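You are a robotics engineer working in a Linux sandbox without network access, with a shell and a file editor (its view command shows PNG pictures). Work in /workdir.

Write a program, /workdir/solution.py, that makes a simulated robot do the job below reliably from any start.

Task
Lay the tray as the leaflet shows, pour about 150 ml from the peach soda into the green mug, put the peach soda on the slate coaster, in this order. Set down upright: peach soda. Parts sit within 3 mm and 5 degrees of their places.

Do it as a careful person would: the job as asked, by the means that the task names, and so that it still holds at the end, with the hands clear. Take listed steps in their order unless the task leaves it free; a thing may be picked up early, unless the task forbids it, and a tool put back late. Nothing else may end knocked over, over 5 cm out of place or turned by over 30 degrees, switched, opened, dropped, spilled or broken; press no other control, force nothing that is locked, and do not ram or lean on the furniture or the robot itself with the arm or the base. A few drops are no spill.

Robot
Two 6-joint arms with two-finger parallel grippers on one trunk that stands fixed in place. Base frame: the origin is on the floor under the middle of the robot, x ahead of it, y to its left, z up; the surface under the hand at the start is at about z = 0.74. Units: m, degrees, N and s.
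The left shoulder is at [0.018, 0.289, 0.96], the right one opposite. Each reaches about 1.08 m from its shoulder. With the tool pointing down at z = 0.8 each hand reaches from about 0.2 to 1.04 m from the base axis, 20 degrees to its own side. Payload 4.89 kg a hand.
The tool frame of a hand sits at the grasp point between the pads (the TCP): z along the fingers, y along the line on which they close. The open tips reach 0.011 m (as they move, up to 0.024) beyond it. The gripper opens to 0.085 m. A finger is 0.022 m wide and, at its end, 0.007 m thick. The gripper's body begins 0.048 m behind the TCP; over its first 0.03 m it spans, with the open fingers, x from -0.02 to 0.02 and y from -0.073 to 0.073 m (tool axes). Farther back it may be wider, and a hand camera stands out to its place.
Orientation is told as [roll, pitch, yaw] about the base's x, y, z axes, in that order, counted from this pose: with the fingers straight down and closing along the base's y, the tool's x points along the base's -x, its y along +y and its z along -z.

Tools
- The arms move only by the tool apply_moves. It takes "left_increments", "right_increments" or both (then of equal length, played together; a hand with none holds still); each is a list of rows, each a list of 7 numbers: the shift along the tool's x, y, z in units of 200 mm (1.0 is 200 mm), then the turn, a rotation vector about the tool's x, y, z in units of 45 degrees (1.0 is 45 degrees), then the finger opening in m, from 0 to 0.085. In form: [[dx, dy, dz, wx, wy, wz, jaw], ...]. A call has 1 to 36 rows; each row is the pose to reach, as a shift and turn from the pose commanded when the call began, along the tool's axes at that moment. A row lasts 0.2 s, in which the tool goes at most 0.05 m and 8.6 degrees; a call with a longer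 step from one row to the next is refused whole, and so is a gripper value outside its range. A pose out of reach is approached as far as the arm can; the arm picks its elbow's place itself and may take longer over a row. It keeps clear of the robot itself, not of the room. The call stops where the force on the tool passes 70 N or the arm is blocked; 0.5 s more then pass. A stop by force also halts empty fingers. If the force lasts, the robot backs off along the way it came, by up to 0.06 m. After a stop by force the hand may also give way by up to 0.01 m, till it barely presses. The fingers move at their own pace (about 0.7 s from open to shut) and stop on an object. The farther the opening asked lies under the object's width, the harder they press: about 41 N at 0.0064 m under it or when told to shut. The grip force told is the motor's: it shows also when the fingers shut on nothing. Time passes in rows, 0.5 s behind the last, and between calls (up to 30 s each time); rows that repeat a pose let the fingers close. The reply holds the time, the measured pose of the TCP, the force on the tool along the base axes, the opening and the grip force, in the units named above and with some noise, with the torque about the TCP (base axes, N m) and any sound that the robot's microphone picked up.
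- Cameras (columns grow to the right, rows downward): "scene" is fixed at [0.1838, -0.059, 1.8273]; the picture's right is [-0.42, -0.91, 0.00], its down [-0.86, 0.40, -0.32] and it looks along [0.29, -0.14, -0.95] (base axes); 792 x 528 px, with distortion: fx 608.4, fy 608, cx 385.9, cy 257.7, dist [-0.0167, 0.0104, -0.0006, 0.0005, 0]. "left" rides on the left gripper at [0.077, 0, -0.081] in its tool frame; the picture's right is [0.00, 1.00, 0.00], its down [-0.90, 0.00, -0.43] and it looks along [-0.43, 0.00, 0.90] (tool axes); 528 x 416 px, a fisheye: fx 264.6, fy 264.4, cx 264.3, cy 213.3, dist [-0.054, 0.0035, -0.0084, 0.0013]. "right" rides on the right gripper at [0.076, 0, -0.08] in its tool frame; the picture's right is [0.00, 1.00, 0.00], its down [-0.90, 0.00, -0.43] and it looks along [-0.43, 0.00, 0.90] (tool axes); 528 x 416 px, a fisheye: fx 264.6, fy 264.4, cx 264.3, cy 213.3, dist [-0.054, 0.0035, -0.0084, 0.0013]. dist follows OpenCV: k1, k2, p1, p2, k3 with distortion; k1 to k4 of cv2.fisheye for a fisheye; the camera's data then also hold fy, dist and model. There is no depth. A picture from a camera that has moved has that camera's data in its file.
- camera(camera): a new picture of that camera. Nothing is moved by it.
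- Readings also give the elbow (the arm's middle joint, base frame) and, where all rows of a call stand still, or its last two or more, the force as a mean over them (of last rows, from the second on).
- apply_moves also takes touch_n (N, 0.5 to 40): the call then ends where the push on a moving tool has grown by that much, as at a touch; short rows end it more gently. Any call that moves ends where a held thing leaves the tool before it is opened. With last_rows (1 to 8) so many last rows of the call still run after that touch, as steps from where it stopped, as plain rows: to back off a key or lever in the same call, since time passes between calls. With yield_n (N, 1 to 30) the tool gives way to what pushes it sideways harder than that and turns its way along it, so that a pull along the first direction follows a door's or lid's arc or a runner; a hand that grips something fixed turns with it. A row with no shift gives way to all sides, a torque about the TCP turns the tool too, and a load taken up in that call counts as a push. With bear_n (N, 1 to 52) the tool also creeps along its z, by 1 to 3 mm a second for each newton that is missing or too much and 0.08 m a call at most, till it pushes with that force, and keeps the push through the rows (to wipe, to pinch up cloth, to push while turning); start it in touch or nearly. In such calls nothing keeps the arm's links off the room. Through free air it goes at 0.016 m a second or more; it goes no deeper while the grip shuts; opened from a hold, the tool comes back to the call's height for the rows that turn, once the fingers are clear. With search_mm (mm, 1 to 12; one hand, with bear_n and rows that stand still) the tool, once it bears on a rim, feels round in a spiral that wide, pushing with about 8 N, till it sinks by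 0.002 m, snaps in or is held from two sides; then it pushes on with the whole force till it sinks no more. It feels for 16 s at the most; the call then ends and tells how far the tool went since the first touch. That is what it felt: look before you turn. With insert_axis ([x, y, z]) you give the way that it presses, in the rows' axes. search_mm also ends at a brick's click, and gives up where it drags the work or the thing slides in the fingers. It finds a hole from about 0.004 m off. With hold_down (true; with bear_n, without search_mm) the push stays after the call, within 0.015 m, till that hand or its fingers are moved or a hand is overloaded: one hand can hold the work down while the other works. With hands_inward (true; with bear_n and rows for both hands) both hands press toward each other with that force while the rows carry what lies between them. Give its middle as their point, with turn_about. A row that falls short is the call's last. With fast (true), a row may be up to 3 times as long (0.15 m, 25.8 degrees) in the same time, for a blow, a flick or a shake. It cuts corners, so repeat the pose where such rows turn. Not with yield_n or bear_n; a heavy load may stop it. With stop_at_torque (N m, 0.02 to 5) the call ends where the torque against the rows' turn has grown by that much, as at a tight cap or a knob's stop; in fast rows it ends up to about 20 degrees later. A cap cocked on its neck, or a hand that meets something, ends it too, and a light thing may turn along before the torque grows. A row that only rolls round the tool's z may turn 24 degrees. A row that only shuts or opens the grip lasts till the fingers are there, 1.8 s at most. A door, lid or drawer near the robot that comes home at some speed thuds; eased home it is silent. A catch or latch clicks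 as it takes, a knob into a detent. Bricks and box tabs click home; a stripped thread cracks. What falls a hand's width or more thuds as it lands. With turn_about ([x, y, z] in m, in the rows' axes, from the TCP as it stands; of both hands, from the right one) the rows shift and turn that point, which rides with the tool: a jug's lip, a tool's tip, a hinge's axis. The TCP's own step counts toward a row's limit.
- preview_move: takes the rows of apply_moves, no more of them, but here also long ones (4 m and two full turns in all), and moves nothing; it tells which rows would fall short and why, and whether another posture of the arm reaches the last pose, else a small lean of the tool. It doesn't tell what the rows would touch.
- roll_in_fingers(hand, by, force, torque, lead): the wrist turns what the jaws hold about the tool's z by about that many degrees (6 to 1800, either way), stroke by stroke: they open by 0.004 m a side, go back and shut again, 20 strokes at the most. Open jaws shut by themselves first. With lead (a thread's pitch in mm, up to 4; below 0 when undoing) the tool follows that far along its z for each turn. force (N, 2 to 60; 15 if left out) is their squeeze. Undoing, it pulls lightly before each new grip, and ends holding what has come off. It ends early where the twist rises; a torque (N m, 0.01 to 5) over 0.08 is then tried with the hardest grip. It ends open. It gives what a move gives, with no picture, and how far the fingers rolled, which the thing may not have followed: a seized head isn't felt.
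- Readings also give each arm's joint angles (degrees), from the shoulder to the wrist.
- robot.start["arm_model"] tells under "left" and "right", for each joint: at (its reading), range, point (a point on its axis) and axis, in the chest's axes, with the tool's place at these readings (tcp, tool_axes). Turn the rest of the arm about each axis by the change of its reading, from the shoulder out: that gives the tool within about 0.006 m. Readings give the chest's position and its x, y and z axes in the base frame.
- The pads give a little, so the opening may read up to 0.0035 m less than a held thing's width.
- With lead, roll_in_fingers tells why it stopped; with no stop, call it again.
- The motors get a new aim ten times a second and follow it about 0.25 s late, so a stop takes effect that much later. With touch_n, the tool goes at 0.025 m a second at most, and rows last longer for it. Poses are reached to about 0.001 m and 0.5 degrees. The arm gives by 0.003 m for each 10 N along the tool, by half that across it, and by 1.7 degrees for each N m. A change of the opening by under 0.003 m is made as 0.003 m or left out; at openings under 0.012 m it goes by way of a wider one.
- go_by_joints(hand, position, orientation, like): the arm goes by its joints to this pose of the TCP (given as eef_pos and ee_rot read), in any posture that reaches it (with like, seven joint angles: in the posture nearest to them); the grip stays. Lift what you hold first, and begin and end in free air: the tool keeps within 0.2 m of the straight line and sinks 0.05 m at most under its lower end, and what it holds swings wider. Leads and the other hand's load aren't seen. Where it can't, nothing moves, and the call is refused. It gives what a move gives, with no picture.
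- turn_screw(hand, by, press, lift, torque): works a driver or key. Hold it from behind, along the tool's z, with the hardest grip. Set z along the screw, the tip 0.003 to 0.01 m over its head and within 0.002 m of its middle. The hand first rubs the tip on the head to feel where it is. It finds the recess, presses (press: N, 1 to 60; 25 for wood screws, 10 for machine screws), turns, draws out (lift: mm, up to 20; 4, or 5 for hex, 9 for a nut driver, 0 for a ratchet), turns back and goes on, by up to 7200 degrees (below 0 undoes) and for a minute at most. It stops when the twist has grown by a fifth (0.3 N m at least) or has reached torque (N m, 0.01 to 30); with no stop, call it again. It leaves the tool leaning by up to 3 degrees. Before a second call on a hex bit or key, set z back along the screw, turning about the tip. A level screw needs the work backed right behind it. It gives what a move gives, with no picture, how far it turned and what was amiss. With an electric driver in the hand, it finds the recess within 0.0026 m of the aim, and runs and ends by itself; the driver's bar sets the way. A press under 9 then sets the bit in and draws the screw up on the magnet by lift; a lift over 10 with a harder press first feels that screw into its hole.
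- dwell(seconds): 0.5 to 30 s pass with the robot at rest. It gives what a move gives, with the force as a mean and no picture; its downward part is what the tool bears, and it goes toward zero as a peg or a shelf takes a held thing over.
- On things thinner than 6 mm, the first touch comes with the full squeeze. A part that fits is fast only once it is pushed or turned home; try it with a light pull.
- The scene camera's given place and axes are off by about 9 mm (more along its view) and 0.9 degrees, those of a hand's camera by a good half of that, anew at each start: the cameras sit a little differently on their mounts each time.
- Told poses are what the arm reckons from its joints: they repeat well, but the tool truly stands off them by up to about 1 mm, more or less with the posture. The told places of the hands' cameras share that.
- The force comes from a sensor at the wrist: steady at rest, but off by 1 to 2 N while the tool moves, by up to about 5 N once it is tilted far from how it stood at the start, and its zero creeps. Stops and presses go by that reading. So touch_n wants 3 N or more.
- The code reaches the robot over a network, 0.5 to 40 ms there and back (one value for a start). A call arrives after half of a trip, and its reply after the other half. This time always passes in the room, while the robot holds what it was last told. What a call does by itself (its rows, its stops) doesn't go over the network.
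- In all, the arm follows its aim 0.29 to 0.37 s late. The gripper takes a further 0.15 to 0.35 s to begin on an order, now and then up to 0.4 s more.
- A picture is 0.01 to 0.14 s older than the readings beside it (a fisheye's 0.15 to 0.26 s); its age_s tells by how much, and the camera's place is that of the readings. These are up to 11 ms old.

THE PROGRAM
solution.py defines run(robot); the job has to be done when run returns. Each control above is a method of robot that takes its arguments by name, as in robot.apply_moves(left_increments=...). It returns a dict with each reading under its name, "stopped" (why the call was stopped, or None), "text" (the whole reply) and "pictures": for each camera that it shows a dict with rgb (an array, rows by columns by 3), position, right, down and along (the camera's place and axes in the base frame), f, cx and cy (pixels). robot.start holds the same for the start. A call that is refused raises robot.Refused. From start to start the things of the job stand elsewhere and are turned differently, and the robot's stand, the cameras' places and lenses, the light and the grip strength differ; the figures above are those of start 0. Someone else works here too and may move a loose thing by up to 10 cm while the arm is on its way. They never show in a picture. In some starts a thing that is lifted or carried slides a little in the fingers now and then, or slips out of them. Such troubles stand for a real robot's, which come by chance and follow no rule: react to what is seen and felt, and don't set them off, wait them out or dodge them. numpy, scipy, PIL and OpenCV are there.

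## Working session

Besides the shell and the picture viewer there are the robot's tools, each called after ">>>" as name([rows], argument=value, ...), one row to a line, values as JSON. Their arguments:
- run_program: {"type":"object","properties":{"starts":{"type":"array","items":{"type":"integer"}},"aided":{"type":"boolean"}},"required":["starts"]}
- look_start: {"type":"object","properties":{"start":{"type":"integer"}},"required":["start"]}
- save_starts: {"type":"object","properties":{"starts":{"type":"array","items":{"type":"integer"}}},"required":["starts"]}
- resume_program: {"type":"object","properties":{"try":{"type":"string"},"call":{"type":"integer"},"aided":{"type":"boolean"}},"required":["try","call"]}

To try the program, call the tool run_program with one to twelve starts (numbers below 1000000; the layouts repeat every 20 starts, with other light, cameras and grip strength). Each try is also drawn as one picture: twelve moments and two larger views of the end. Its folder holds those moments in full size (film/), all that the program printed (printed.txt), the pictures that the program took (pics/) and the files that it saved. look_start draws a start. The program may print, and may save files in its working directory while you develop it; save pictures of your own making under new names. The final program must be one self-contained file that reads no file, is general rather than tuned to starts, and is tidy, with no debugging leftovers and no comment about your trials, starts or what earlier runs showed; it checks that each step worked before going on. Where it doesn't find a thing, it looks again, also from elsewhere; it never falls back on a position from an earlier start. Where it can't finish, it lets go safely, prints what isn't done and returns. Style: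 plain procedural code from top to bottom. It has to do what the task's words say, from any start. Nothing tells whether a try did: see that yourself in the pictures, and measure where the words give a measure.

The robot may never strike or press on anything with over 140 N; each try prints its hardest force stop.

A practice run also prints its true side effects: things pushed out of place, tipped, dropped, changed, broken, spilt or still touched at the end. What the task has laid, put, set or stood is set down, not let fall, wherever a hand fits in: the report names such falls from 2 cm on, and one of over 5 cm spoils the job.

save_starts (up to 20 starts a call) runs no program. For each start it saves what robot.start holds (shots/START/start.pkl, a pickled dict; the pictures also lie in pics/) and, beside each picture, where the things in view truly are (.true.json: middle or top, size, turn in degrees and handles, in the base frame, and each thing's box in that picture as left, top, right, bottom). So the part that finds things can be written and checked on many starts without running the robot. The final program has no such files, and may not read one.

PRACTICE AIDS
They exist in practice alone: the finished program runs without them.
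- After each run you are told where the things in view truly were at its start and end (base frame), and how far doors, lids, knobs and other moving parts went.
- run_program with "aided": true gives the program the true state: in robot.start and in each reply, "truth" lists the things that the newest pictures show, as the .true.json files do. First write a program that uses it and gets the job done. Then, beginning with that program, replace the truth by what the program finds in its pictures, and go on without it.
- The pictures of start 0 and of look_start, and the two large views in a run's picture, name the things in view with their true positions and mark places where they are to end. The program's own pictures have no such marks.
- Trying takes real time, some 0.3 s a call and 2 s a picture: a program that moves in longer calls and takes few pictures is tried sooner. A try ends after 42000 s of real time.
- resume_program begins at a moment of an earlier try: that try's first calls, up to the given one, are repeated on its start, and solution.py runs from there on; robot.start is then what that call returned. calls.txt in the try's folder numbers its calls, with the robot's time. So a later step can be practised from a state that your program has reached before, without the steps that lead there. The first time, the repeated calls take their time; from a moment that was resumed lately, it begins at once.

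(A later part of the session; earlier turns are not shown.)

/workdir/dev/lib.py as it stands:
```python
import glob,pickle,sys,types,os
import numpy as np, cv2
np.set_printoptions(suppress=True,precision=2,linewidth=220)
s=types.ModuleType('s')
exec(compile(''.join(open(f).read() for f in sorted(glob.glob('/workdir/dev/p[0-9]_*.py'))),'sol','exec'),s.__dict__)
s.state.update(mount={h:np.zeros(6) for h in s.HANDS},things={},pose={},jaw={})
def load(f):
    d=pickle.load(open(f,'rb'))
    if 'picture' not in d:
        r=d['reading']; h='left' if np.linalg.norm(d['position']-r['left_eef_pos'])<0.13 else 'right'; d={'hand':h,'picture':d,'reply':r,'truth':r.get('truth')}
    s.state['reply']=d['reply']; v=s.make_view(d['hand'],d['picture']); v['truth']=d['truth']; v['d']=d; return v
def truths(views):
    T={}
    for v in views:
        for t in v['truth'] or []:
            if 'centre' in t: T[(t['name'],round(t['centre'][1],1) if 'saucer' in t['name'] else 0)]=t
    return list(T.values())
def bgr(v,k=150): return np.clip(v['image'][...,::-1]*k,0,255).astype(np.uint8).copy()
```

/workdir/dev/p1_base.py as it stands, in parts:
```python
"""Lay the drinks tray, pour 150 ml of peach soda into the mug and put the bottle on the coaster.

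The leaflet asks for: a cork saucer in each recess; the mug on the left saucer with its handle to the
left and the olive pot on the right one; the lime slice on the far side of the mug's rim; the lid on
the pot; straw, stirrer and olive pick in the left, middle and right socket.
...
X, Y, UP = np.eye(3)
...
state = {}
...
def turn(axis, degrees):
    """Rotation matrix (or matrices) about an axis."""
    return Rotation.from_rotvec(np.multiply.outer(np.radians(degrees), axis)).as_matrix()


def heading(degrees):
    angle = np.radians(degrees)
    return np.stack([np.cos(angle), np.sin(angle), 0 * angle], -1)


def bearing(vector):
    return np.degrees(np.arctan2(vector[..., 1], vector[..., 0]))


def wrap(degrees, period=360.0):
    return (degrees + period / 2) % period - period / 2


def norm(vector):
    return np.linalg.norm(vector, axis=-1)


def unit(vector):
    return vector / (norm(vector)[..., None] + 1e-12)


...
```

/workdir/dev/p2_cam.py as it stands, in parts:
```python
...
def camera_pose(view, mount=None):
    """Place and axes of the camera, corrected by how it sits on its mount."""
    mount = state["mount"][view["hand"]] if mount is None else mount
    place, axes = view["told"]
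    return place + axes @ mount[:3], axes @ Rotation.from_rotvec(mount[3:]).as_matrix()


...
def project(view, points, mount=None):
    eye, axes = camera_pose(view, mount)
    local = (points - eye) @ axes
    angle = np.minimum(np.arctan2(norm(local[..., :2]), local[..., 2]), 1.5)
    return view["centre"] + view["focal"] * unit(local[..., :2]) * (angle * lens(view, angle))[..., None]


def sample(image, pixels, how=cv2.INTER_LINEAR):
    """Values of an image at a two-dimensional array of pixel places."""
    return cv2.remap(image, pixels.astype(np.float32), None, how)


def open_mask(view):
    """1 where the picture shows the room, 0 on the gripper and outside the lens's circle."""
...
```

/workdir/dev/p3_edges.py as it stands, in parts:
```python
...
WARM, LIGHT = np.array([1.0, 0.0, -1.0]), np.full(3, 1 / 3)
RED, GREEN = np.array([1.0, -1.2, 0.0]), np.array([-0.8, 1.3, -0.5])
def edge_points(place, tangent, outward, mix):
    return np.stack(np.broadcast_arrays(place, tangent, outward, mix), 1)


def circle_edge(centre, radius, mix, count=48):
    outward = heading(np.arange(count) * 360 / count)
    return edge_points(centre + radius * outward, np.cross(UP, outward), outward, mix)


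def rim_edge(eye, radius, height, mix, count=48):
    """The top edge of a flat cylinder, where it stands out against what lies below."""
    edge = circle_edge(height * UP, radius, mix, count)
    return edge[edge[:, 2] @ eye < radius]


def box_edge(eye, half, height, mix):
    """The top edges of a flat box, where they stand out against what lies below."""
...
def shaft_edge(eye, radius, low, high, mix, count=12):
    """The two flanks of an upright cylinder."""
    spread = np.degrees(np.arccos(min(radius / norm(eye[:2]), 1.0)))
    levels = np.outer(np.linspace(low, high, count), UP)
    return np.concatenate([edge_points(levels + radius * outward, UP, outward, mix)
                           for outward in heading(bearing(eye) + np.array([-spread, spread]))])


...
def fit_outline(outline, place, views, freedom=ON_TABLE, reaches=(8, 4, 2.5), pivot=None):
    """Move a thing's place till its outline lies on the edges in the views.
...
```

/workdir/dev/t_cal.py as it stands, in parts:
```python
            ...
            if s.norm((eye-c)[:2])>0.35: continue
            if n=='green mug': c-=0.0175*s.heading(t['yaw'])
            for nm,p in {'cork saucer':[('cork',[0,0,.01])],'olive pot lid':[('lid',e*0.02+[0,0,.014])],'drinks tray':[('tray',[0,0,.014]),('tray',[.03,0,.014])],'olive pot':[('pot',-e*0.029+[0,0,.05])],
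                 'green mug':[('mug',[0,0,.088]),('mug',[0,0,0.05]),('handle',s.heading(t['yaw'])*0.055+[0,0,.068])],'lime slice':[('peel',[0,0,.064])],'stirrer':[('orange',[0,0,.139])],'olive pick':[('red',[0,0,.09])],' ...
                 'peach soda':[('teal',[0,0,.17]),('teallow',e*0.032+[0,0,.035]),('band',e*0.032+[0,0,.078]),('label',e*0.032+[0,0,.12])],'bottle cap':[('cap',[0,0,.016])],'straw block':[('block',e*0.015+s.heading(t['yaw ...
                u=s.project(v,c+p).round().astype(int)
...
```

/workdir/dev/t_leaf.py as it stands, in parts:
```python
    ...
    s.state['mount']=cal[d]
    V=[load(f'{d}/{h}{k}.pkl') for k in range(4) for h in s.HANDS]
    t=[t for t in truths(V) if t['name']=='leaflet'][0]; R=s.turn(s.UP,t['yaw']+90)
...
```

View /workdir/dev/a.png

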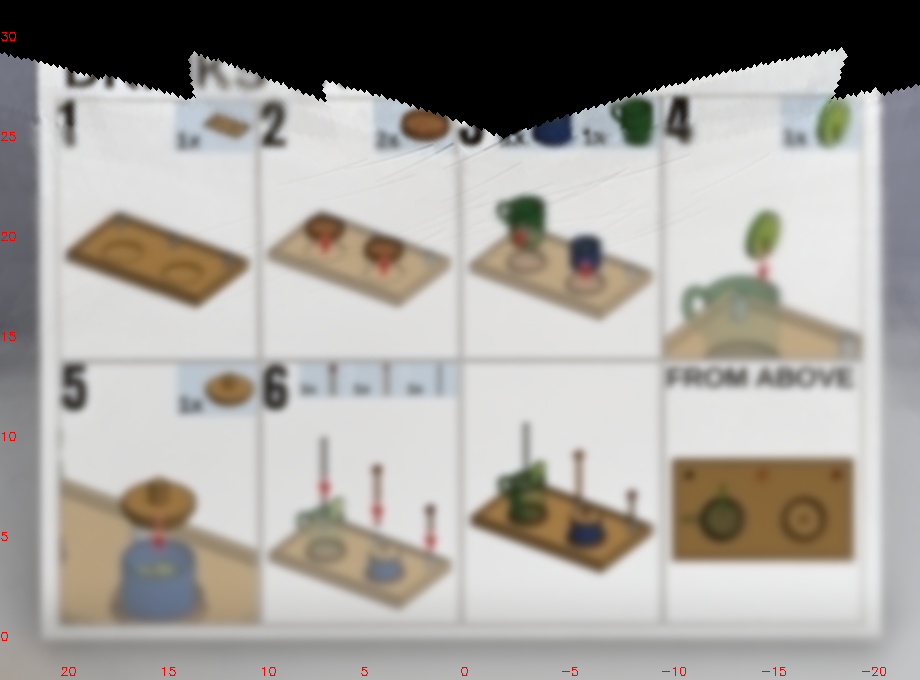

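View /workdir/dev/b.png

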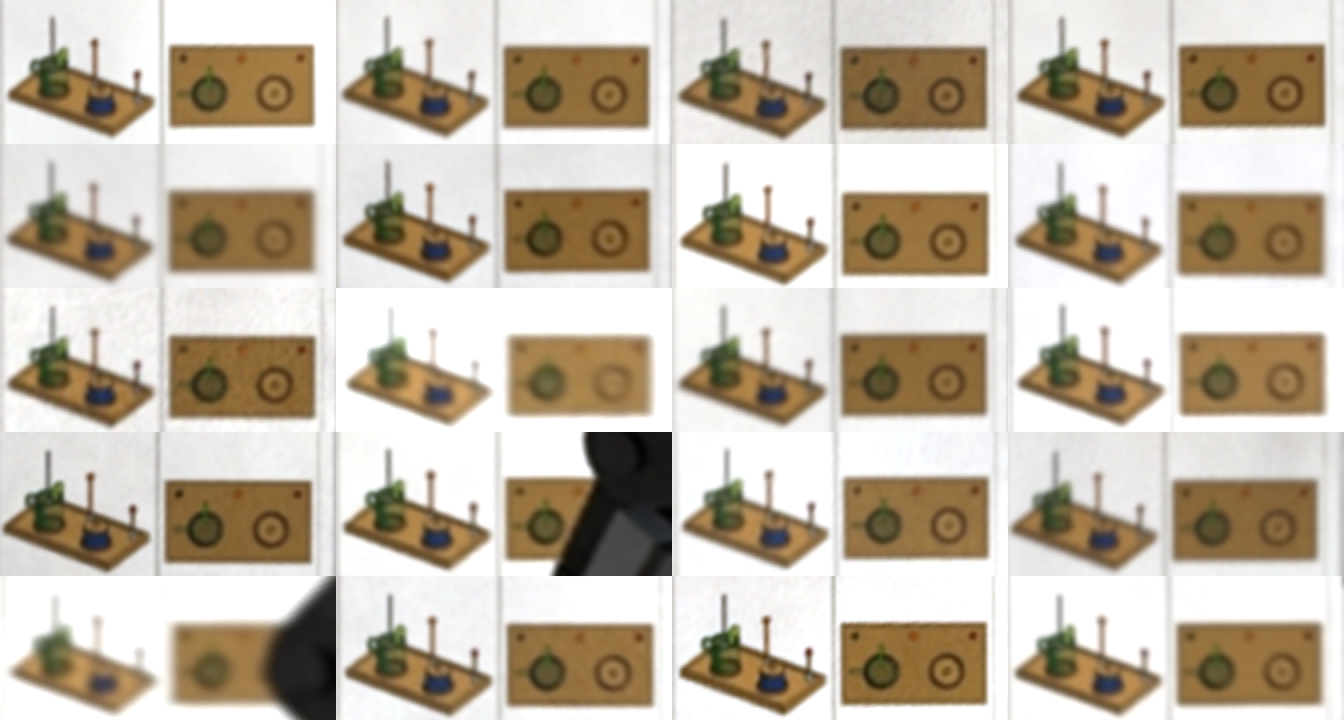

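```bash
cd /workdir/dev && cat > p4_find.py <<'E'
# ---------------------------------------------------------------- what the things look like

# Hue (degrees), saturation and brightness (the table's is 1), each from and to.
COLOURS = {"wood": (29.5, 42, 0.36, 0.72, 0.3, 1.5), "cork": (14, 29.5, 0.38, 0.72, 0.2, 1.2),
           "orange": (16, 34, 0.72, 1, 0.6, 3), "red": (-15, 13, 0.45, 1, 0.3, 3),
           "blue": (205, 240, 0.25, 1, 0.08, 1.2), "green": (112, 150, 0.2, 1, 0.2, 1.3),
           "lime": (65, 110, 0.28, 1, 0.45, 1.6), "teal": (148, 200, 0.08, 0.45, 0.4, 1.4),
           "dark": (-60, 300, 0, 0.3, 0.12, 0.5), "white": (-60, 300, 0, 0.1, 1.15, 3)}

CORK = np.array([1.8, -3.0, 1.2])
STICK_LENGTH, STICK_RADIUS = {"straw": 0.160, "stirrer": 0.141, "pick": 0.093}, 0.004
STICK_HEADS = {"stirrer": ((0.009, 0.129), (0.009, 0.136), (0.005, 0.141)),
               "pick": ((0.0075, 0.077), (0.0075, 0.090), (0.004, 0.093))}
BLOCK_HALF, BLOCK_HEIGHT, BLOCK_HOLES, BLOCK_FLOOR = (0.025, 0.07), 0.036, (-0.05, 0.0, 0.05), 0.006
MUG_HEIGHT, MUG_RIM, POT_HEIGHT, SAUCER_FLOOR, LID_PLUG = 0.088, 0.0355, 0.05, 0.004, 0.006
LIME_RADIUS, DISH_HEIGHT, COASTER_HEIGHT = 0.024, 0.04, 0.008
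BOTTLE_RADIUS, BOTTLE_HEIGHT, BOTTLE_MOUTH = 0.032, 0.214, 0.012


def ring(radius, height, count=12):
    return radius * heading(np.arange(count) * 360 / count) + height * UP


def patch(xs, ys, height):
    return np.array([(x, y, height) for x in xs for y in ys], float)


def frame(half_x, half_y, height):
    across = (-0.8, -0.4, 0.0, 0.4, 0.8)
    return np.r_[patch((-half_x, half_x), half_y * np.array(across), height),
                 patch(half_x * np.array(across), (-half_y, half_y), height)]


def on_leaflet(spots):
    """Points on the leaning leaflet from (to the left, up the sheet), counted from under its plan view."""
    return np.array([((up - 0.065) / 2, left, 0.004 + 0.866 * up) for left, up in spots])


def lime_arc(side, angles):
    angles = np.radians(angles)
    return np.stack([LIME_RADIUS * np.sin(angles), side + 0 * angles, LIME_RADIUS * np.cos(angles)], -1)


# For each kind of thing: the turns to try, then probes as (colour, weight, points in its own axes).
# A thing's origin is the middle of its foot; the lime's is its centre.
LOOKS = {
    "tray": (range(-45, 46, 15),
             ("wood", 1, patch((0, -0.08, -0.04, 0.04, 0.08), (0, -0.15, -0.1, -0.05, 0.05, 0.1, 0.15), 0.02)),
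             ("wood", -1, frame(0.105, 0.175, 0.015))),
    "leaflet": (range(-36, 37, 4),
                ("wood", 0.5, on_leaflet([(a, b) for a in (0, -0.04, 0.04) for b in (0.065, 0.044, 0.084)])),
                ("wood", 0.5, on_leaflet([(0.105, 0.055), (0.07, 0.05), (0.28, 0.18), (0.3, 0.19), (0.33, 0.195),
                                          (0.295, 0.064), (0.315, 0.064)])),
                ("wood", -1, on_leaflet([(a, b) for a in (-0.03, 0, 0.03, 0.08, 0.11) for b in (0.025, 0.1)]))),
    "saucer": ((0,), ("cork", 1, np.r_[ring(0, 0.01, 1), ring(0.018, 0.012, 6), ring(0.034, 0.016)]),
               ("cork", -1, ring(0.048, 0.012))),
    "pot": ((0,), ("blue", 1, ring(0.028, POT_HEIGHT, 16)), ("blue", -1, ring(0.04, POT_HEIGHT))),
    "lid": ((0,), ("wood", 1, np.r_[ring(0, 0.03, 1), ring(0.015, 0.013, 6), ring(0.026, 0.013)]),
            ("wood", -2, ring(0.04, 0.011))),
    "mug": ((0,), ("green", 0.7, np.r_[ring(0, MUG_HEIGHT, 1), ring(0.015, MUG_HEIGHT, 6), ring(0.029, MUG_HEIGHT)]),
            ("green", 0.3, ring(0.012, 0.045, 6)), ("green", -0.7, ring(0.046, MUG_HEIGHT)),
            ("green", -1.5, ring(0.09, 0.05))),
    "lime": (range(-90, 90, 15), ("lime", 1, lime_arc(0.0, [0, -15, 15, -30, 30, -45, 45, -60, 60]) * 0.93),
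             ("lime", -0.5, np.r_[lime_arc(-0.008, [-40, 0, 40]), lime_arc(0.008, [-40, 0, 40])]),
             ("lime", -0.5, ring(0.033, 0.0))),
    "block": (range(-90, 90, 12), ("wood", 1, patch((0, -0.019, 0.019), (0, -0.064, -0.03, 0.03, 0.064), BLOCK_HEIGHT)),
              ("wood", -1, frame(0.036, 0.081, 0.03)), ("wood", -1, frame(0.06, 0.1, 0.02))),
    "coaster": (range(-45, 45, 15), ("dark", 1, np.r_[ring(0, 0.008, 1), frame(0.048, 0.048, COASTER_HEIGHT)]),
                ("dark", -2, frame(0.066, 0.066, 0.005))),
    "bottle": ((0,), ("teal", 0.8, np.r_[ring(0, 0.165, 1), ring(0.018, 0.162, 8), ring(0.007, 0.182, 4)]),
               ("teal", 0.3, ring(0.015, 0.03, 6)), ("teal", -1, ring(0.048, 0.165)), ("green", -1, ring(0.0, 0.1, 1))),
    "cap": ((0,), ("white", 1, np.r_[ring(0, 0.016, 1), ring(0.009, 0.016, 6)]), ("white", -2, ring(0.025, 0.01))),
}


def saucer_outline(eye):
    inner = circle_edge(0.016 * UP, 0.035, -LIGHT)
    return np.r_[rim_edge(eye, 0.039, 0.016, CORK), inner[inner[:, 2] @ eye > 0.02]]


def pot_outline(eye):
    inner = circle_edge(POT_HEIGHT * UP, 0.0273, -LIGHT)
    return np.r_[rim_edge(eye, 0.0309, POT_HEIGHT, -WARM - LIGHT), inner[inner[:, 2] @ eye > 0.02]]


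def lid_outline(eye):
    return rim_edge(eye, 0.031, 0.012, WARM)


def mug_outline(eye):
    across = unit(np.cross(X, eye - [0.05, 0.0, 0.066]))
    bar = patch(np.linspace(0.042, 0.058, 8), (0,), 0.066)
    handle = [edge_points(bar + side * 0.0045 * across, X, side * across, GREEN) for side in (-1, 1)]
    return np.concatenate([circle_edge(MUG_HEIGHT * UP, 0.037, -LIGHT, 40),
                           circle_edge(MUG_HEIGHT * UP, 0.0338, LIGHT, 40), *handle])


def lime_outline(eye):
    facing = np.degrees(np.arctan2(eye[0], eye[2]))
    spread = np.degrees(np.arccos(LIME_RADIUS / max(np.hypot(eye[0], eye[2]), LIME_RADIUS)))
    parts = []
    for side in (-1, 1):
        arc = lime_arc(side * 0.0035, facing + spread * np.linspace(-0.75, 0.75, 16))
        end = lime_arc(np.linspace(-0.002, 0.002, 4), np.full(4, facing + side * spread))
        parts += [edge_points(arc, np.cross(Y, unit(arc)), side * Y, PEEL),
                  edge_points(end, Y, unit(end * [1, 0, 1]), PEEL)]
    return np.concatenate(parts)


def head_edge(eye, profile, mix):
    """Silhouette of a stick's head, given as rings of (radius, height), without the side of its shaft."""
    points = np.concatenate([ring(radius, height, 32) for radius, height in profile])
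    sight = unit(points.mean(0) - eye)
    across = unit(np.cross(sight, UP))
    angles = np.radians(np.linspace(-100, 100, 16))[:, None]
    outward = np.sin(angles) * across + np.cos(angles) * np.cross(across, sight)
    return edge_points(points[np.argmax(outward @ unit(points - eye).T, 1)], np.cross(sight, outward), outward, mix)


def straw_outline(eye):
    return circle_edge(STICK_LENGTH["straw"] * UP, 0.0035, -LIGHT, 16)


def stirrer_outline(eye):
    return np.r_[head_edge(eye, STICK_HEADS["stirrer"], RED), shaft_edge(eye, STICK_RADIUS, 0.035, 0.1, RED)]


def pick_outline(eye):
    return np.r_[head_edge(eye, STICK_HEADS["pick"], RED), shaft_edge(eye, 0.0075, 0.079, 0.088, RED, 3)]


def bottle_outline(eye):
    parts = [shaft_edge(eye, BOTTLE_RADIUS, 0.081, 0.091, RED, 4), shaft_edge(eye, BOTTLE_RADIUS, 0.097, 0.132, WARM, 6)]
    for height, mix in ((0.079, -RED), (0.094, RED), (0.136, -RED), (0.142, RED)):
        outward = heading(bearing(eye) + np.linspace(-65, 65, 14))
        parts.append(edge_points(BOTTLE_RADIUS * outward + height * UP, np.cross(UP, outward), UP, mix))
    return np.concatenate(parts)


def block_outline(eye):
    return box_edge(eye, BLOCK_HALF, BLOCK_HEIGHT, WARM)


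def coaster_outline(eye):
    return box_edge(eye, (0.055, 0.055), COASTER_HEIGHT, -LIGHT)


OUTLINES = {"tray": tray_outline, "saucer": saucer_outline, "pot": pot_outline, "lid": lid_outline,
            "mug": mug_outline, "lime": lime_outline, "block": block_outline, "coaster": coaster_outline,
            "straw": straw_outline, "stirrer": stirrer_outline, "pick": pick_outline, "bottle": bottle_outline}


# ---------------------------------------------------------------- finding things

def colour_mask(view, colour):
    if colour not in view["masks"]:
        hsv = cv2.cvtColor(view["image"], cv2.COLOR_RGB2HSV)
        hsv[..., 0] = wrap(hsv[..., 0] - 120) + 120
        low, high = np.reshape(COLOURS[colour], (3, 2)).T
        inside = ((hsv >= low) & (hsv <= high)).all(2)
        view["masks"][colour] = cv2.GaussianBlur(inside.astype(np.float32), (0, 0), 1.0)
    return view["masks"][colour]


def colour_share(views, colour, points):
    """For each row of points: how many of those in view have the colour. Steep, near views count most."""
    hits, seen, most = 0.0, 0.0, 1e-9
    for view in views:
        pixels = project(view, points)
        sight = camera_pose(view)[0] - points[:, 0]
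        weight = np.abs(sight[:, 2]) / norm(sight) ** 4
        visible = sample(open_mask(view), pixels)
        hits = hits + weight * (visible * sample(colour_mask(view, colour), pixels)).mean(1)
        seen = seen + weight * visible.mean(1)
        most = np.maximum(most, weight)
    return hits / np.maximum(seen, most * 0.4 / len(views))


def likeness(kind, views, guesses, level):
    """How well the views show a thing at each guess of (x, y, turn)."""
    origins = np.c_[guesses[:, :2], np.full(len(guesses), level)]
    axes = turn(UP, guesses[:, 2]).transpose(0, 2, 1)
    return sum(weight * colour_share(views, colour, origins[:, None] + points @ axes)
               for colour, weight, points in LOOKS[kind][1:])


def grid(*values):
    return np.stack(np.meshgrid(*values, indexing="ij"), -1).reshape(-1, len(values)).astype(float)


def likely_places(kind, views, level, middle, span, count=4):
    """The places within span of middle whose colours best suit a thing, as (likeness, place), best first."""
    turns, (colour, _, points) = LOOKS[kind][:2]
    step = {"tray": 0.016, "lime": 0.005}.get(kind, 0.008)
    spots = grid(*(np.arange(m - s, m + s + 1e-6, step) for m, s in zip(middle, np.broadcast_to(span, 2))), [level])
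    cue = points if len(turns) == 1 else points[:1]
    share = np.concatenate([colour_share(views, colour, part[:, None] + cue[::4])
                            for part in np.array_split(spots, len(spots) // 20000 + 1)])
    spots = spots[np.argsort(-share)[:min(np.sum(share > 0.25), 1500)]]
    guesses = np.array([(x, y, angle) for x, y, _ in spots for angle in turns])
    scores = likeness(kind, views, guesses, level) if len(guesses) else np.zeros(0)
    found = []
    while len(found) < count and np.any(scores > 0.15):
        guess = guesses[np.argmax(scores)]
        scores[norm(guesses[:, :2] - guess[:2]) < 0.05] = 0.0
        for size in (1.0, 0.35):
            shifts = size * step * np.linspace(-1, 1, 5)
            near = guess + grid(shifts, shifts, size * turns.step * np.linspace(-0.6, 0.6, 5) if len(turns) > 1 else [0])
            fine = likeness(kind, views, near, level)
            guess = near[fine > fine.max() - 0.01].mean(0)
        found.append((float(fine.max()), (np.r_[guess[:2], level], turn(UP, guess[2]))))
    return sorted(found, key=lambda entry: -entry[0])


def with_handle(place, views):
    """The mug's place, turned so that its x points along the handle."""
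    angles = np.arange(0, 360, 2.0)
    axes = turn(UP, angles).transpose(0, 2, 1)
    bar = np.array([(0.044, 0, 0.066), (0.05, 0, 0.066), (0.056, 0, 0.065), (0.062, 0, 0.061), (0.066, 0, 0.053)])
    beside = np.r_[bar + 0.011 * Y, bar - 0.011 * Y]
    score = colour_share(views, "green", place[0] + bar @ axes) - 0.7 * colour_share(views, "green", place[0] + beside @ axes)
    score = sum(np.roll(score, shift) for shift in range(-2, 3)) / 5
    return (place[0], turn(UP, angles[np.argmax(score)])), score.max()


def clearest(views, point, count):
    """The views that show a point from closest by."""
    def distance(view):
        shown = sample(open_mask(view), project(view, point + ring(0.03, 0.03))[None]).mean()
        return norm(camera_pose(view)[0] - point) + (1 - shown)
    return sorted(views, key=distance)[:count]


def find(kind, views, level, middle, span):
    """All places near middle where the views show a thing of this kind, the surest first."""
    found = []
    for score, place in likely_places(kind, views, level, middle, span):
        share = 1.0
        if kind in OUTLINES and kind != "bottle":
            near = clearest(views, place[0], 2)
            place, share = fit_outline(OUTLINES[kind], place, near)
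            if kind == "mug":
                place, handle = with_handle(place, views)
                place, share = fit_outline(mug_outline, place, near, reaches=(4, 2.5))
                share *= handle > 0.2
        if score > 0.35 and share > 0.45:
            found.append((score + share, place))
    return [place for _, place in sorted(found, key=lambda entry: -entry[0])]


E
sed -i 's/^RED, GREEN = .*/RED, GREEN, PEEL = np.array([1.0, -1.2, 0.0]), np.array([-0.8, 1.3, -0.5]), np.array([-0.7, 1.0, -0.5])/' p3_edges.py
cat > t_find.py <<'E'
from lib import *
import time
cal=pickle.load(open('cal.pkl','rb'))
NM={'leaflet':'leaflet','saucer':'cork saucer','pot':'olive pot','lid':'olive pot lid','mug':'green mug','lime':'lime slice','block':'straw block','coaster':'slate coaster','bottle':'peach soda','cap':'bottle cap'}
for d in sorted(cal)[int(sys.argv[1])::2]:
    s.state['mount']=cal[d]
    V=[load(f'{d}/{h}{k}.pkl') for k in range(4) for h in s.HANDS]; T=truths(V)
    T+=[dict(t,centre=t['top']) for v in V[:1] for t in v['truth'] if 'top' in t]
    tray=np.array([t for t in T if t['name']=='drinks tray'][0]['centre']); line=d[-2:]; t0=time.time()
    for k,n in NM.items():
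        lev=0.78 if k=='lime' else 0.74; out=[]
        for sc,p in s.likely_places(k,V,lev,tray[:2]+[0.05,0],(0.4,0.7)):
            q=1
            if k in s.OUTLINES and k!='bottle':
                near=s.clearest(V,p[0],2); p,q=s.fit_outline(s.OUTLINES[k],p,near)
                if k=='mug': p,hd=s.with_handle(p,V); p,q=s.fit_outline(s.OUTLINES[k],p,near,reaches=(4,2.5))
            e=999;dy=0
            for t in T:
                if t['name']!=n: continue
                c=np.array(t['centre']); y=t['yaw']
                if k=='mug': c=c-0.0175*s.heading(y)
                if k in('leaflet','block'): y+=90
                if k=='leaflet': c=c+s.turn(s.UP,y)@[-0.064,-0.151,0]
                if s.norm((c-p[0])[:2])*1000<e: e=s.norm((c-p[0])[:2])*1000; dy=s.wrap(s.bearing(p[1][:,0])-y,{'mug':360,'coaster':90}.get(k,180))
            if sc>0.3 or e<20: out.append(f"{sc:.1f}/{q:.1f}:{e:.0f}".replace('0.','.')+(f"<{dy:.0f}" if k in('mug','lime','leaflet') and e<30 else ''))
        line+=f" {k[:3]} "+','.join(out)
    print(line,f'{time.time()-t0:.0f}s')
E
export OMP_NUM_THREADS=1; python3 t_find.py 0 > o0 & python3 t_find.py 1 > o1; wait; cat o0 o1 | sort
```

```text
21 lea 1.0/1.0:4<0,.4/1.0:498,.4/1.0:485,.4/1.0:397 sau .9/1.0:1,.9/.9:1 pot .9/1.0:1 lid 1.0/1.0:1,.5/.3:496,.5/.1:457 mug .8/.9:1<4 lim .7/.8:1<-0,.3/.2:202 blo .7/.9:1,.4/.4:535,.4/.2:469,.3/.1:556 coa 1.0/1.0:1 bot 1.0/1.0:2,.5/1.0:381,.4/1.0:266,.4/1.0:255 cap .7/1.0:3,.5/1.0:999,.5/1.0:169,.4/1.0:847 4s
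22 lea 1.0/1.0:3<-0,.7/1.0:33,.6/1.0:389,.5/1.0:334 sau .9/.8:1,.9/.9:0 pot .8/.9:2 lid .9/1.0:2,.5/.0:554 mug .8/.8:1<-5,.3/.1:24<-56 lim .7/.8:1<1 blo .8/.8:1,.4/.2:527,.3/.5:436 coa 1.0/1.0:0,.3/.5:306 bot 1.0/1.0:15,.9/1.0:50,.4/1.0:255 cap .8/1.0:2,.7/1.0:260,.6/1.0:999,.6/1.0:280 3s
23 lea 1.0/1.0:4<0,.6/1.0:370,.4/1.0:71,.4/1.0:323 sau 1.0/.9:2,.9/.7:1 pot .8/.9:1 lid .9/1.0:2,.4/.2:526,.4/.0:510 mug .7/.5:3<-8 lim .8/.9:2<-0 blo .8/.9:2,.4/.1:429,.3/.1:564,.3/.1:55 coa .9/1.0:1,.4/.5:312 bot 1.0/1.0:8,.6/1.0:182,.4/1.0:253,.3/1.0:182 cap .8/1.0:4,.6/1.0:999,.5/1.0:943,.5/1.0:810 3s
24 lea 1.0/1.0:5<1,.5/1.0:364,.4/1.0:315,.4/1.0:68 sau .9/.8:1,.9/.9:2 pot .8/.9:1 lid 1.0/1.0:2,.4/.1:450 mug .7/.7:1<11,.4/.2:36 lim .8/.7:1<1 blo .8/.8:2,.4/.1:557,.4/.2:442 coa 1.0/1.0:1,.3/.5:404 bot .9/1.0:16,.5/1.0:34,.5/1.0:97,.4/1.0:214 cap .7/1.0:4,.6/1.0:888,.6/1.0:999,.6/1.0:295 3s
25 lea .9/1.0:2<-0,.5/1.0:515,.5/1.0:36,.5/1.0:452 sau .9/1.0:1,.9/1.0:1 pot .6/.9:0 lid 1.0/1.0:0,.5/.2:486 mug .8/.8:0<4,.3/.1:47 lim .9/.9:1<1 blo .7/.8:1,.4/.7:588,.3/.1:523 coa 1.0/1.0:1 bot 1.0/1.0:3,.6/1.0:262,.5/1.0:327 cap 1.0/1.0:999,.7/1.0:2,.6/1.0:999,.5/1.0:94 3s
26 lea 1.0/1.0:4<0,.6/1.0:518,.5/1.0:429,.5/1.0:180 sau .9/.9:1,.9/1.0:0 pot .9/.9:1 lid .9/1.0:1,.3/.1:568 mug .8/.9:1<1,.4/.0:32 lim .8/.7:1<2 blo .8/.9:1,.4/.1:587,.4/.3:504 coa 1.0/1.0:2 bot .9/1.0:12,.7/1.0:263 cap .6/1.0:235,.5/1.0:110,.4/1.0:93,.3/1.0:113 3s
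27 lea 1.0/1.0:2<0,.8/1.0:549,.7/1.0:511,.7/1.0:383 sau .9/.9:1,.9/.9:1 pot .9/.9:0 lid 1.0/1.0:1,.5/.0:447 mug .7/.7:2<5,.4/.1:64 lim .8/.9:1<-1,.4/.2:245 blo .8/.7:2,.6/.1:388,.4/.1:608,.4/.2:455 coa 1.0/1.0:3,.4/.5:308,.4/.4:286 bot .9/1.0:8,.5/1.0:190,.4/1.0:235,.4/1.0:244 cap .7/1.0:999,.6/1.0:255,.6/1.0:4,.6/1.0:999 3s
28 lea 1.0/1.0:1<-0,.9/1.0:535,.8/1.0:489,.5/1.0:306 sau .9/.9:2,.8/.6:1 pot .7/.8:2,.2/.8:2 lid .9/1.0:1,.5/.0:414 mug .9/.9:1<4 lim .7/.9:1<0 blo .7/.9:1,.4/.7:501,.4/.0:432,.4/.1:672 coa 1.0/1.0:2,.3/.5:311 bot .9/1.0:7,.5/1.0:440,.5/1.0:290,.4/1.0:298 cap 1.0/1.0:912,.9/1.0:986,.8/1.0:3,.7/1.0:999 3s
29 lea 1.0/1.0:2<0,.8/1.0:576,.8/1.0:533,.6/1.0:309 sau .9/1.0:2,.9/.7:1 pot .9/.9:1 lid .9/1.0:1,.4/.2:469 mug .8/.7:1<-5 lim 1.0/1.0:1<1,.4/.1:244 blo .8/.7:1,.4/.4:373,.4/.1:519 coa 1.0/1.0:1 bot 1.0/1.0:9,.4/1.0:238,.4/1.0:223 cap .6/1.0:2,.6/1.0:286,.6/1.0:999,.5/1.0:288 3s
30 lea .9/1.0:5<0,.5/1.0:486,.5/1.0:32,.5/1.0:433 sau .9/.9:1,.9/.9:1 pot .5/.5:0 lid .9/1.0:1,.4/.0:478 mug .9/.8:2<4,.3/.1:39 lim .8/.7:1<1 blo .7/.9:2,.5/.4:551,.4/.2:50 coa .9/1.0:0,.3/.4:309,.3/.4:289 bot .9/1.0:7,.5/1.0:340,.5/1.0:378,.4/1.0:323 cap .7/1.0:2,.6/1.0:999,.6/1.0:645,.5/1.0:605 3s
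31 lea 1.0/1.0:3<0,.6/1.0:411,.4/1.0:367,.4/1.0:426 sau .9/.8:1,.9/.9:1 pot .7/.8:0 lid .8/1.0:1,.6/.1:747 mug .8/.4:0<-84,.4/.2:37 lim .8/.7:0<0,.7/.4:971,.3/.2:862 blo .8/.8:1,.5/.4:468,.4/.2:785,.3/.3:430 coa .9/1.0:1,.3/.4:287 bot .8/1.0:10,.4/1.0:680,.4/1.0:654,.4/1.0:637 cap .9/1.0:887,.9/1.0:3,.7/1.0:520,.6/1.0:777 3s
32 lea .9/1.0:4<0,.6/1.0:481,.4/1.0:430,.4/1.0:54 sau .9/.9:2,.9/.8:2 pot .7/.9:1 lid 1.0/1.0:1,.4/.5:506 mug .8/1.0:1<-9,.3/.2:33 lim .9/1.0:2<-0 blo .7/.9:2,.4/.3:551,.3/.6:58,.3/.1:54 coa 1.0/1.0:0,.3/.5:333 bot 1.0/1.0:4,.5/1.0:372,.5/1.0:221,.5/1.0:195 cap .8/1.0:2,.7/1.0:191,.6/1.0:999,.6/1.0:688 3s
33 lea 1.0/1.0:2<-0,.7/1.0:593,.7/1.0:296,.6/1.0:561 sau .9/1.0:1,.9/.9:1 pot .8/.9:1 lid .9/1.0:2,.4/.3:543,.3/.0:509,.3/.1:964 mug .8/.9:2<-5,.3/.1:48 lim .8/.9:2<1,.3/.2:743 blo .8/.8:2,.6/1.0:469,.5/.3:335,.5/.6:427 coa 1.0/1.0:1,.3/.2:275 bot 1.0/1.0:10,.4/1.0:224,.3/1.0:210 cap 1.0/1.0:1,.7/1.0:999,.5/1.0:126,.5/1.0:999 3s
34 lea .9/1.0:3<-0,.6/1.0:533,.5/1.0:39,.4/1.0:169 sau .9/1.0:1,.9/.9:1 pot .8/.9:1 lid 1.0/1.0:1,.5/.3:473,.4/.1:566 mug .8/.9:2<-4 lim .9/.9:1<1 blo .7/.8:1,.4/.3:513,.4/.1:613,.3/.1:516 coa 1.0/1.0:0,.3/.5:314 bot 1.0/1.0:14,.4/1.0:248,.4/1.0:354,.4/1.0:206 cap .7/1.0:4,.6/1.0:183,.5/1.0:69,.4/1.0:862 3s
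35 lea 1.0/1.0:5<0,.8/1.0:489,.7/1.0:33,.5/1.0:367 sau .9/1.0:1,.9/.8:1 pot .8/.9:1 lid 1.0/1.0:1,.5/.1:542 mug .9/.9:1<-9 lim .9/1.0:2<-1 blo .7/.9:2,.4/.4:438,.3/.1:463 coa 1.0/1.0:1,.3/.3:435 bot .9/1.0:20,.7/1.0:51,.5/1.0:95,.4/1.0:200 cap .6/1.0:284,.6/1.0:2,.5/1.0:886,.5/1.0:998 3s
36 lea .9/1.0:2<-0,.6/1.0:454,.5/1.0:410,.4/1.0:189 sau 1.0/.7:0,.9/.8:1 pot .7/.8:1 lid 1.0/1.0:1,.4/.2:547,.3/.4:476 mug .7/.6:1<2,.4/.1:32 lim .8/.9:1<-1,.5/.4:999 blo .8/.9:1,.5/.6:520,.4/.8:1,.4/.1:619 coa 1.0/1.0:2,.3/.2:297 bot 1.0/1.0:8,.7/1.0:28,.4/1.0:231 cap .7/1.0:179,.7/1.0:1,.6/1.0:933,.6/1.0:999 3s
37 lea .9/1.0:3<0,.7/1.0:513,.5/1.0:188,.4/1.0:198 sau .9/.9:1,.9/.8:2 pot .9/1.0:1 lid .9/1.0:1,.4/.2:534,.3/.0:483 mug .9/.9:1<3 lim .8/.7:1<1 blo .8/.9:1,.4/.2:60,.4/.7:476,.3/.1:545 coa .8/.8:0,.4/.4:295 bot .8/1.0:14,.5/1.0:344,.4/1.0:388,.4/1.0:443 cap .9/1.0:922,.8/1.0:166,.7/1.0:4,.6/1.0:613 3s
38 lea 1.0/1.0:2<-0,.6/1.0:435,.5/1.0:396,.4/1.0:194 sau .9/.9:0,.9/.9:2 pot .8/.9:1 lid .9/1.0:1,.3/.0:488 mug .8/.9:1<-2 lim .9/.9:1<-0,.3/.2:235 blo .7/.9:3,.4/.2:486,.3/.1:604,.3/.1:548 coa .9/1.0:2 bot 1.0/1.0:12,.5/1.0:258,.4/1.0:306,.3/1.0:379 cap .9/1.0:2,.9/1.0:153,.6/1.0:151,.5/1.0:999 3s
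39 lea 1.0/1.0:4<0,.7/1.0:460,.6/1.0:412,.6/1.0:544 sau .9/.9:1,.9/.9:1 pot .8/.8:1 lid 1.0/1.0:2,.4/.1:551 mug .8/.9:2<4 lim .7/.9:1<1,.4/.3:915 blo .7/.9:2,.5/.7:323,.4/.5:524,.4/.3:474 coa 1.0/1.0:1,.4/.4:303 bot 1.1/1.0:11,.5/1.0:277,.4/1.0:303,.3/1.0:447 cap .9/1.0:1,.7/1.0:157,.6/1.0:147,.6/1.0:235 3s
40 lea 1.0/1.0:2<0,.5/1.0:547,.5/1.0:460,.5/1.0:587 sau .9/.8:1,.9/.9:2 pot .8/.9:1 lid .9/1.0:1,.6/.3:726,.4/.3:252 mug .8/.9:0<2,.4/.1:33 lim .7/.9:1<1,.3/.2:155 blo .7/.8:0,.4/.1:762,.3/.2:705,.3/.2:612 coa 1.0/1.0:2,.3/.5:315 bot 1.1/1.0:17,.5/1.0:111,.4/1.0:255,.3/1.0:89 cap .9/1.0:3,.9/1.0:291,.6/1.0:273,.6/1.0:999 3s
```

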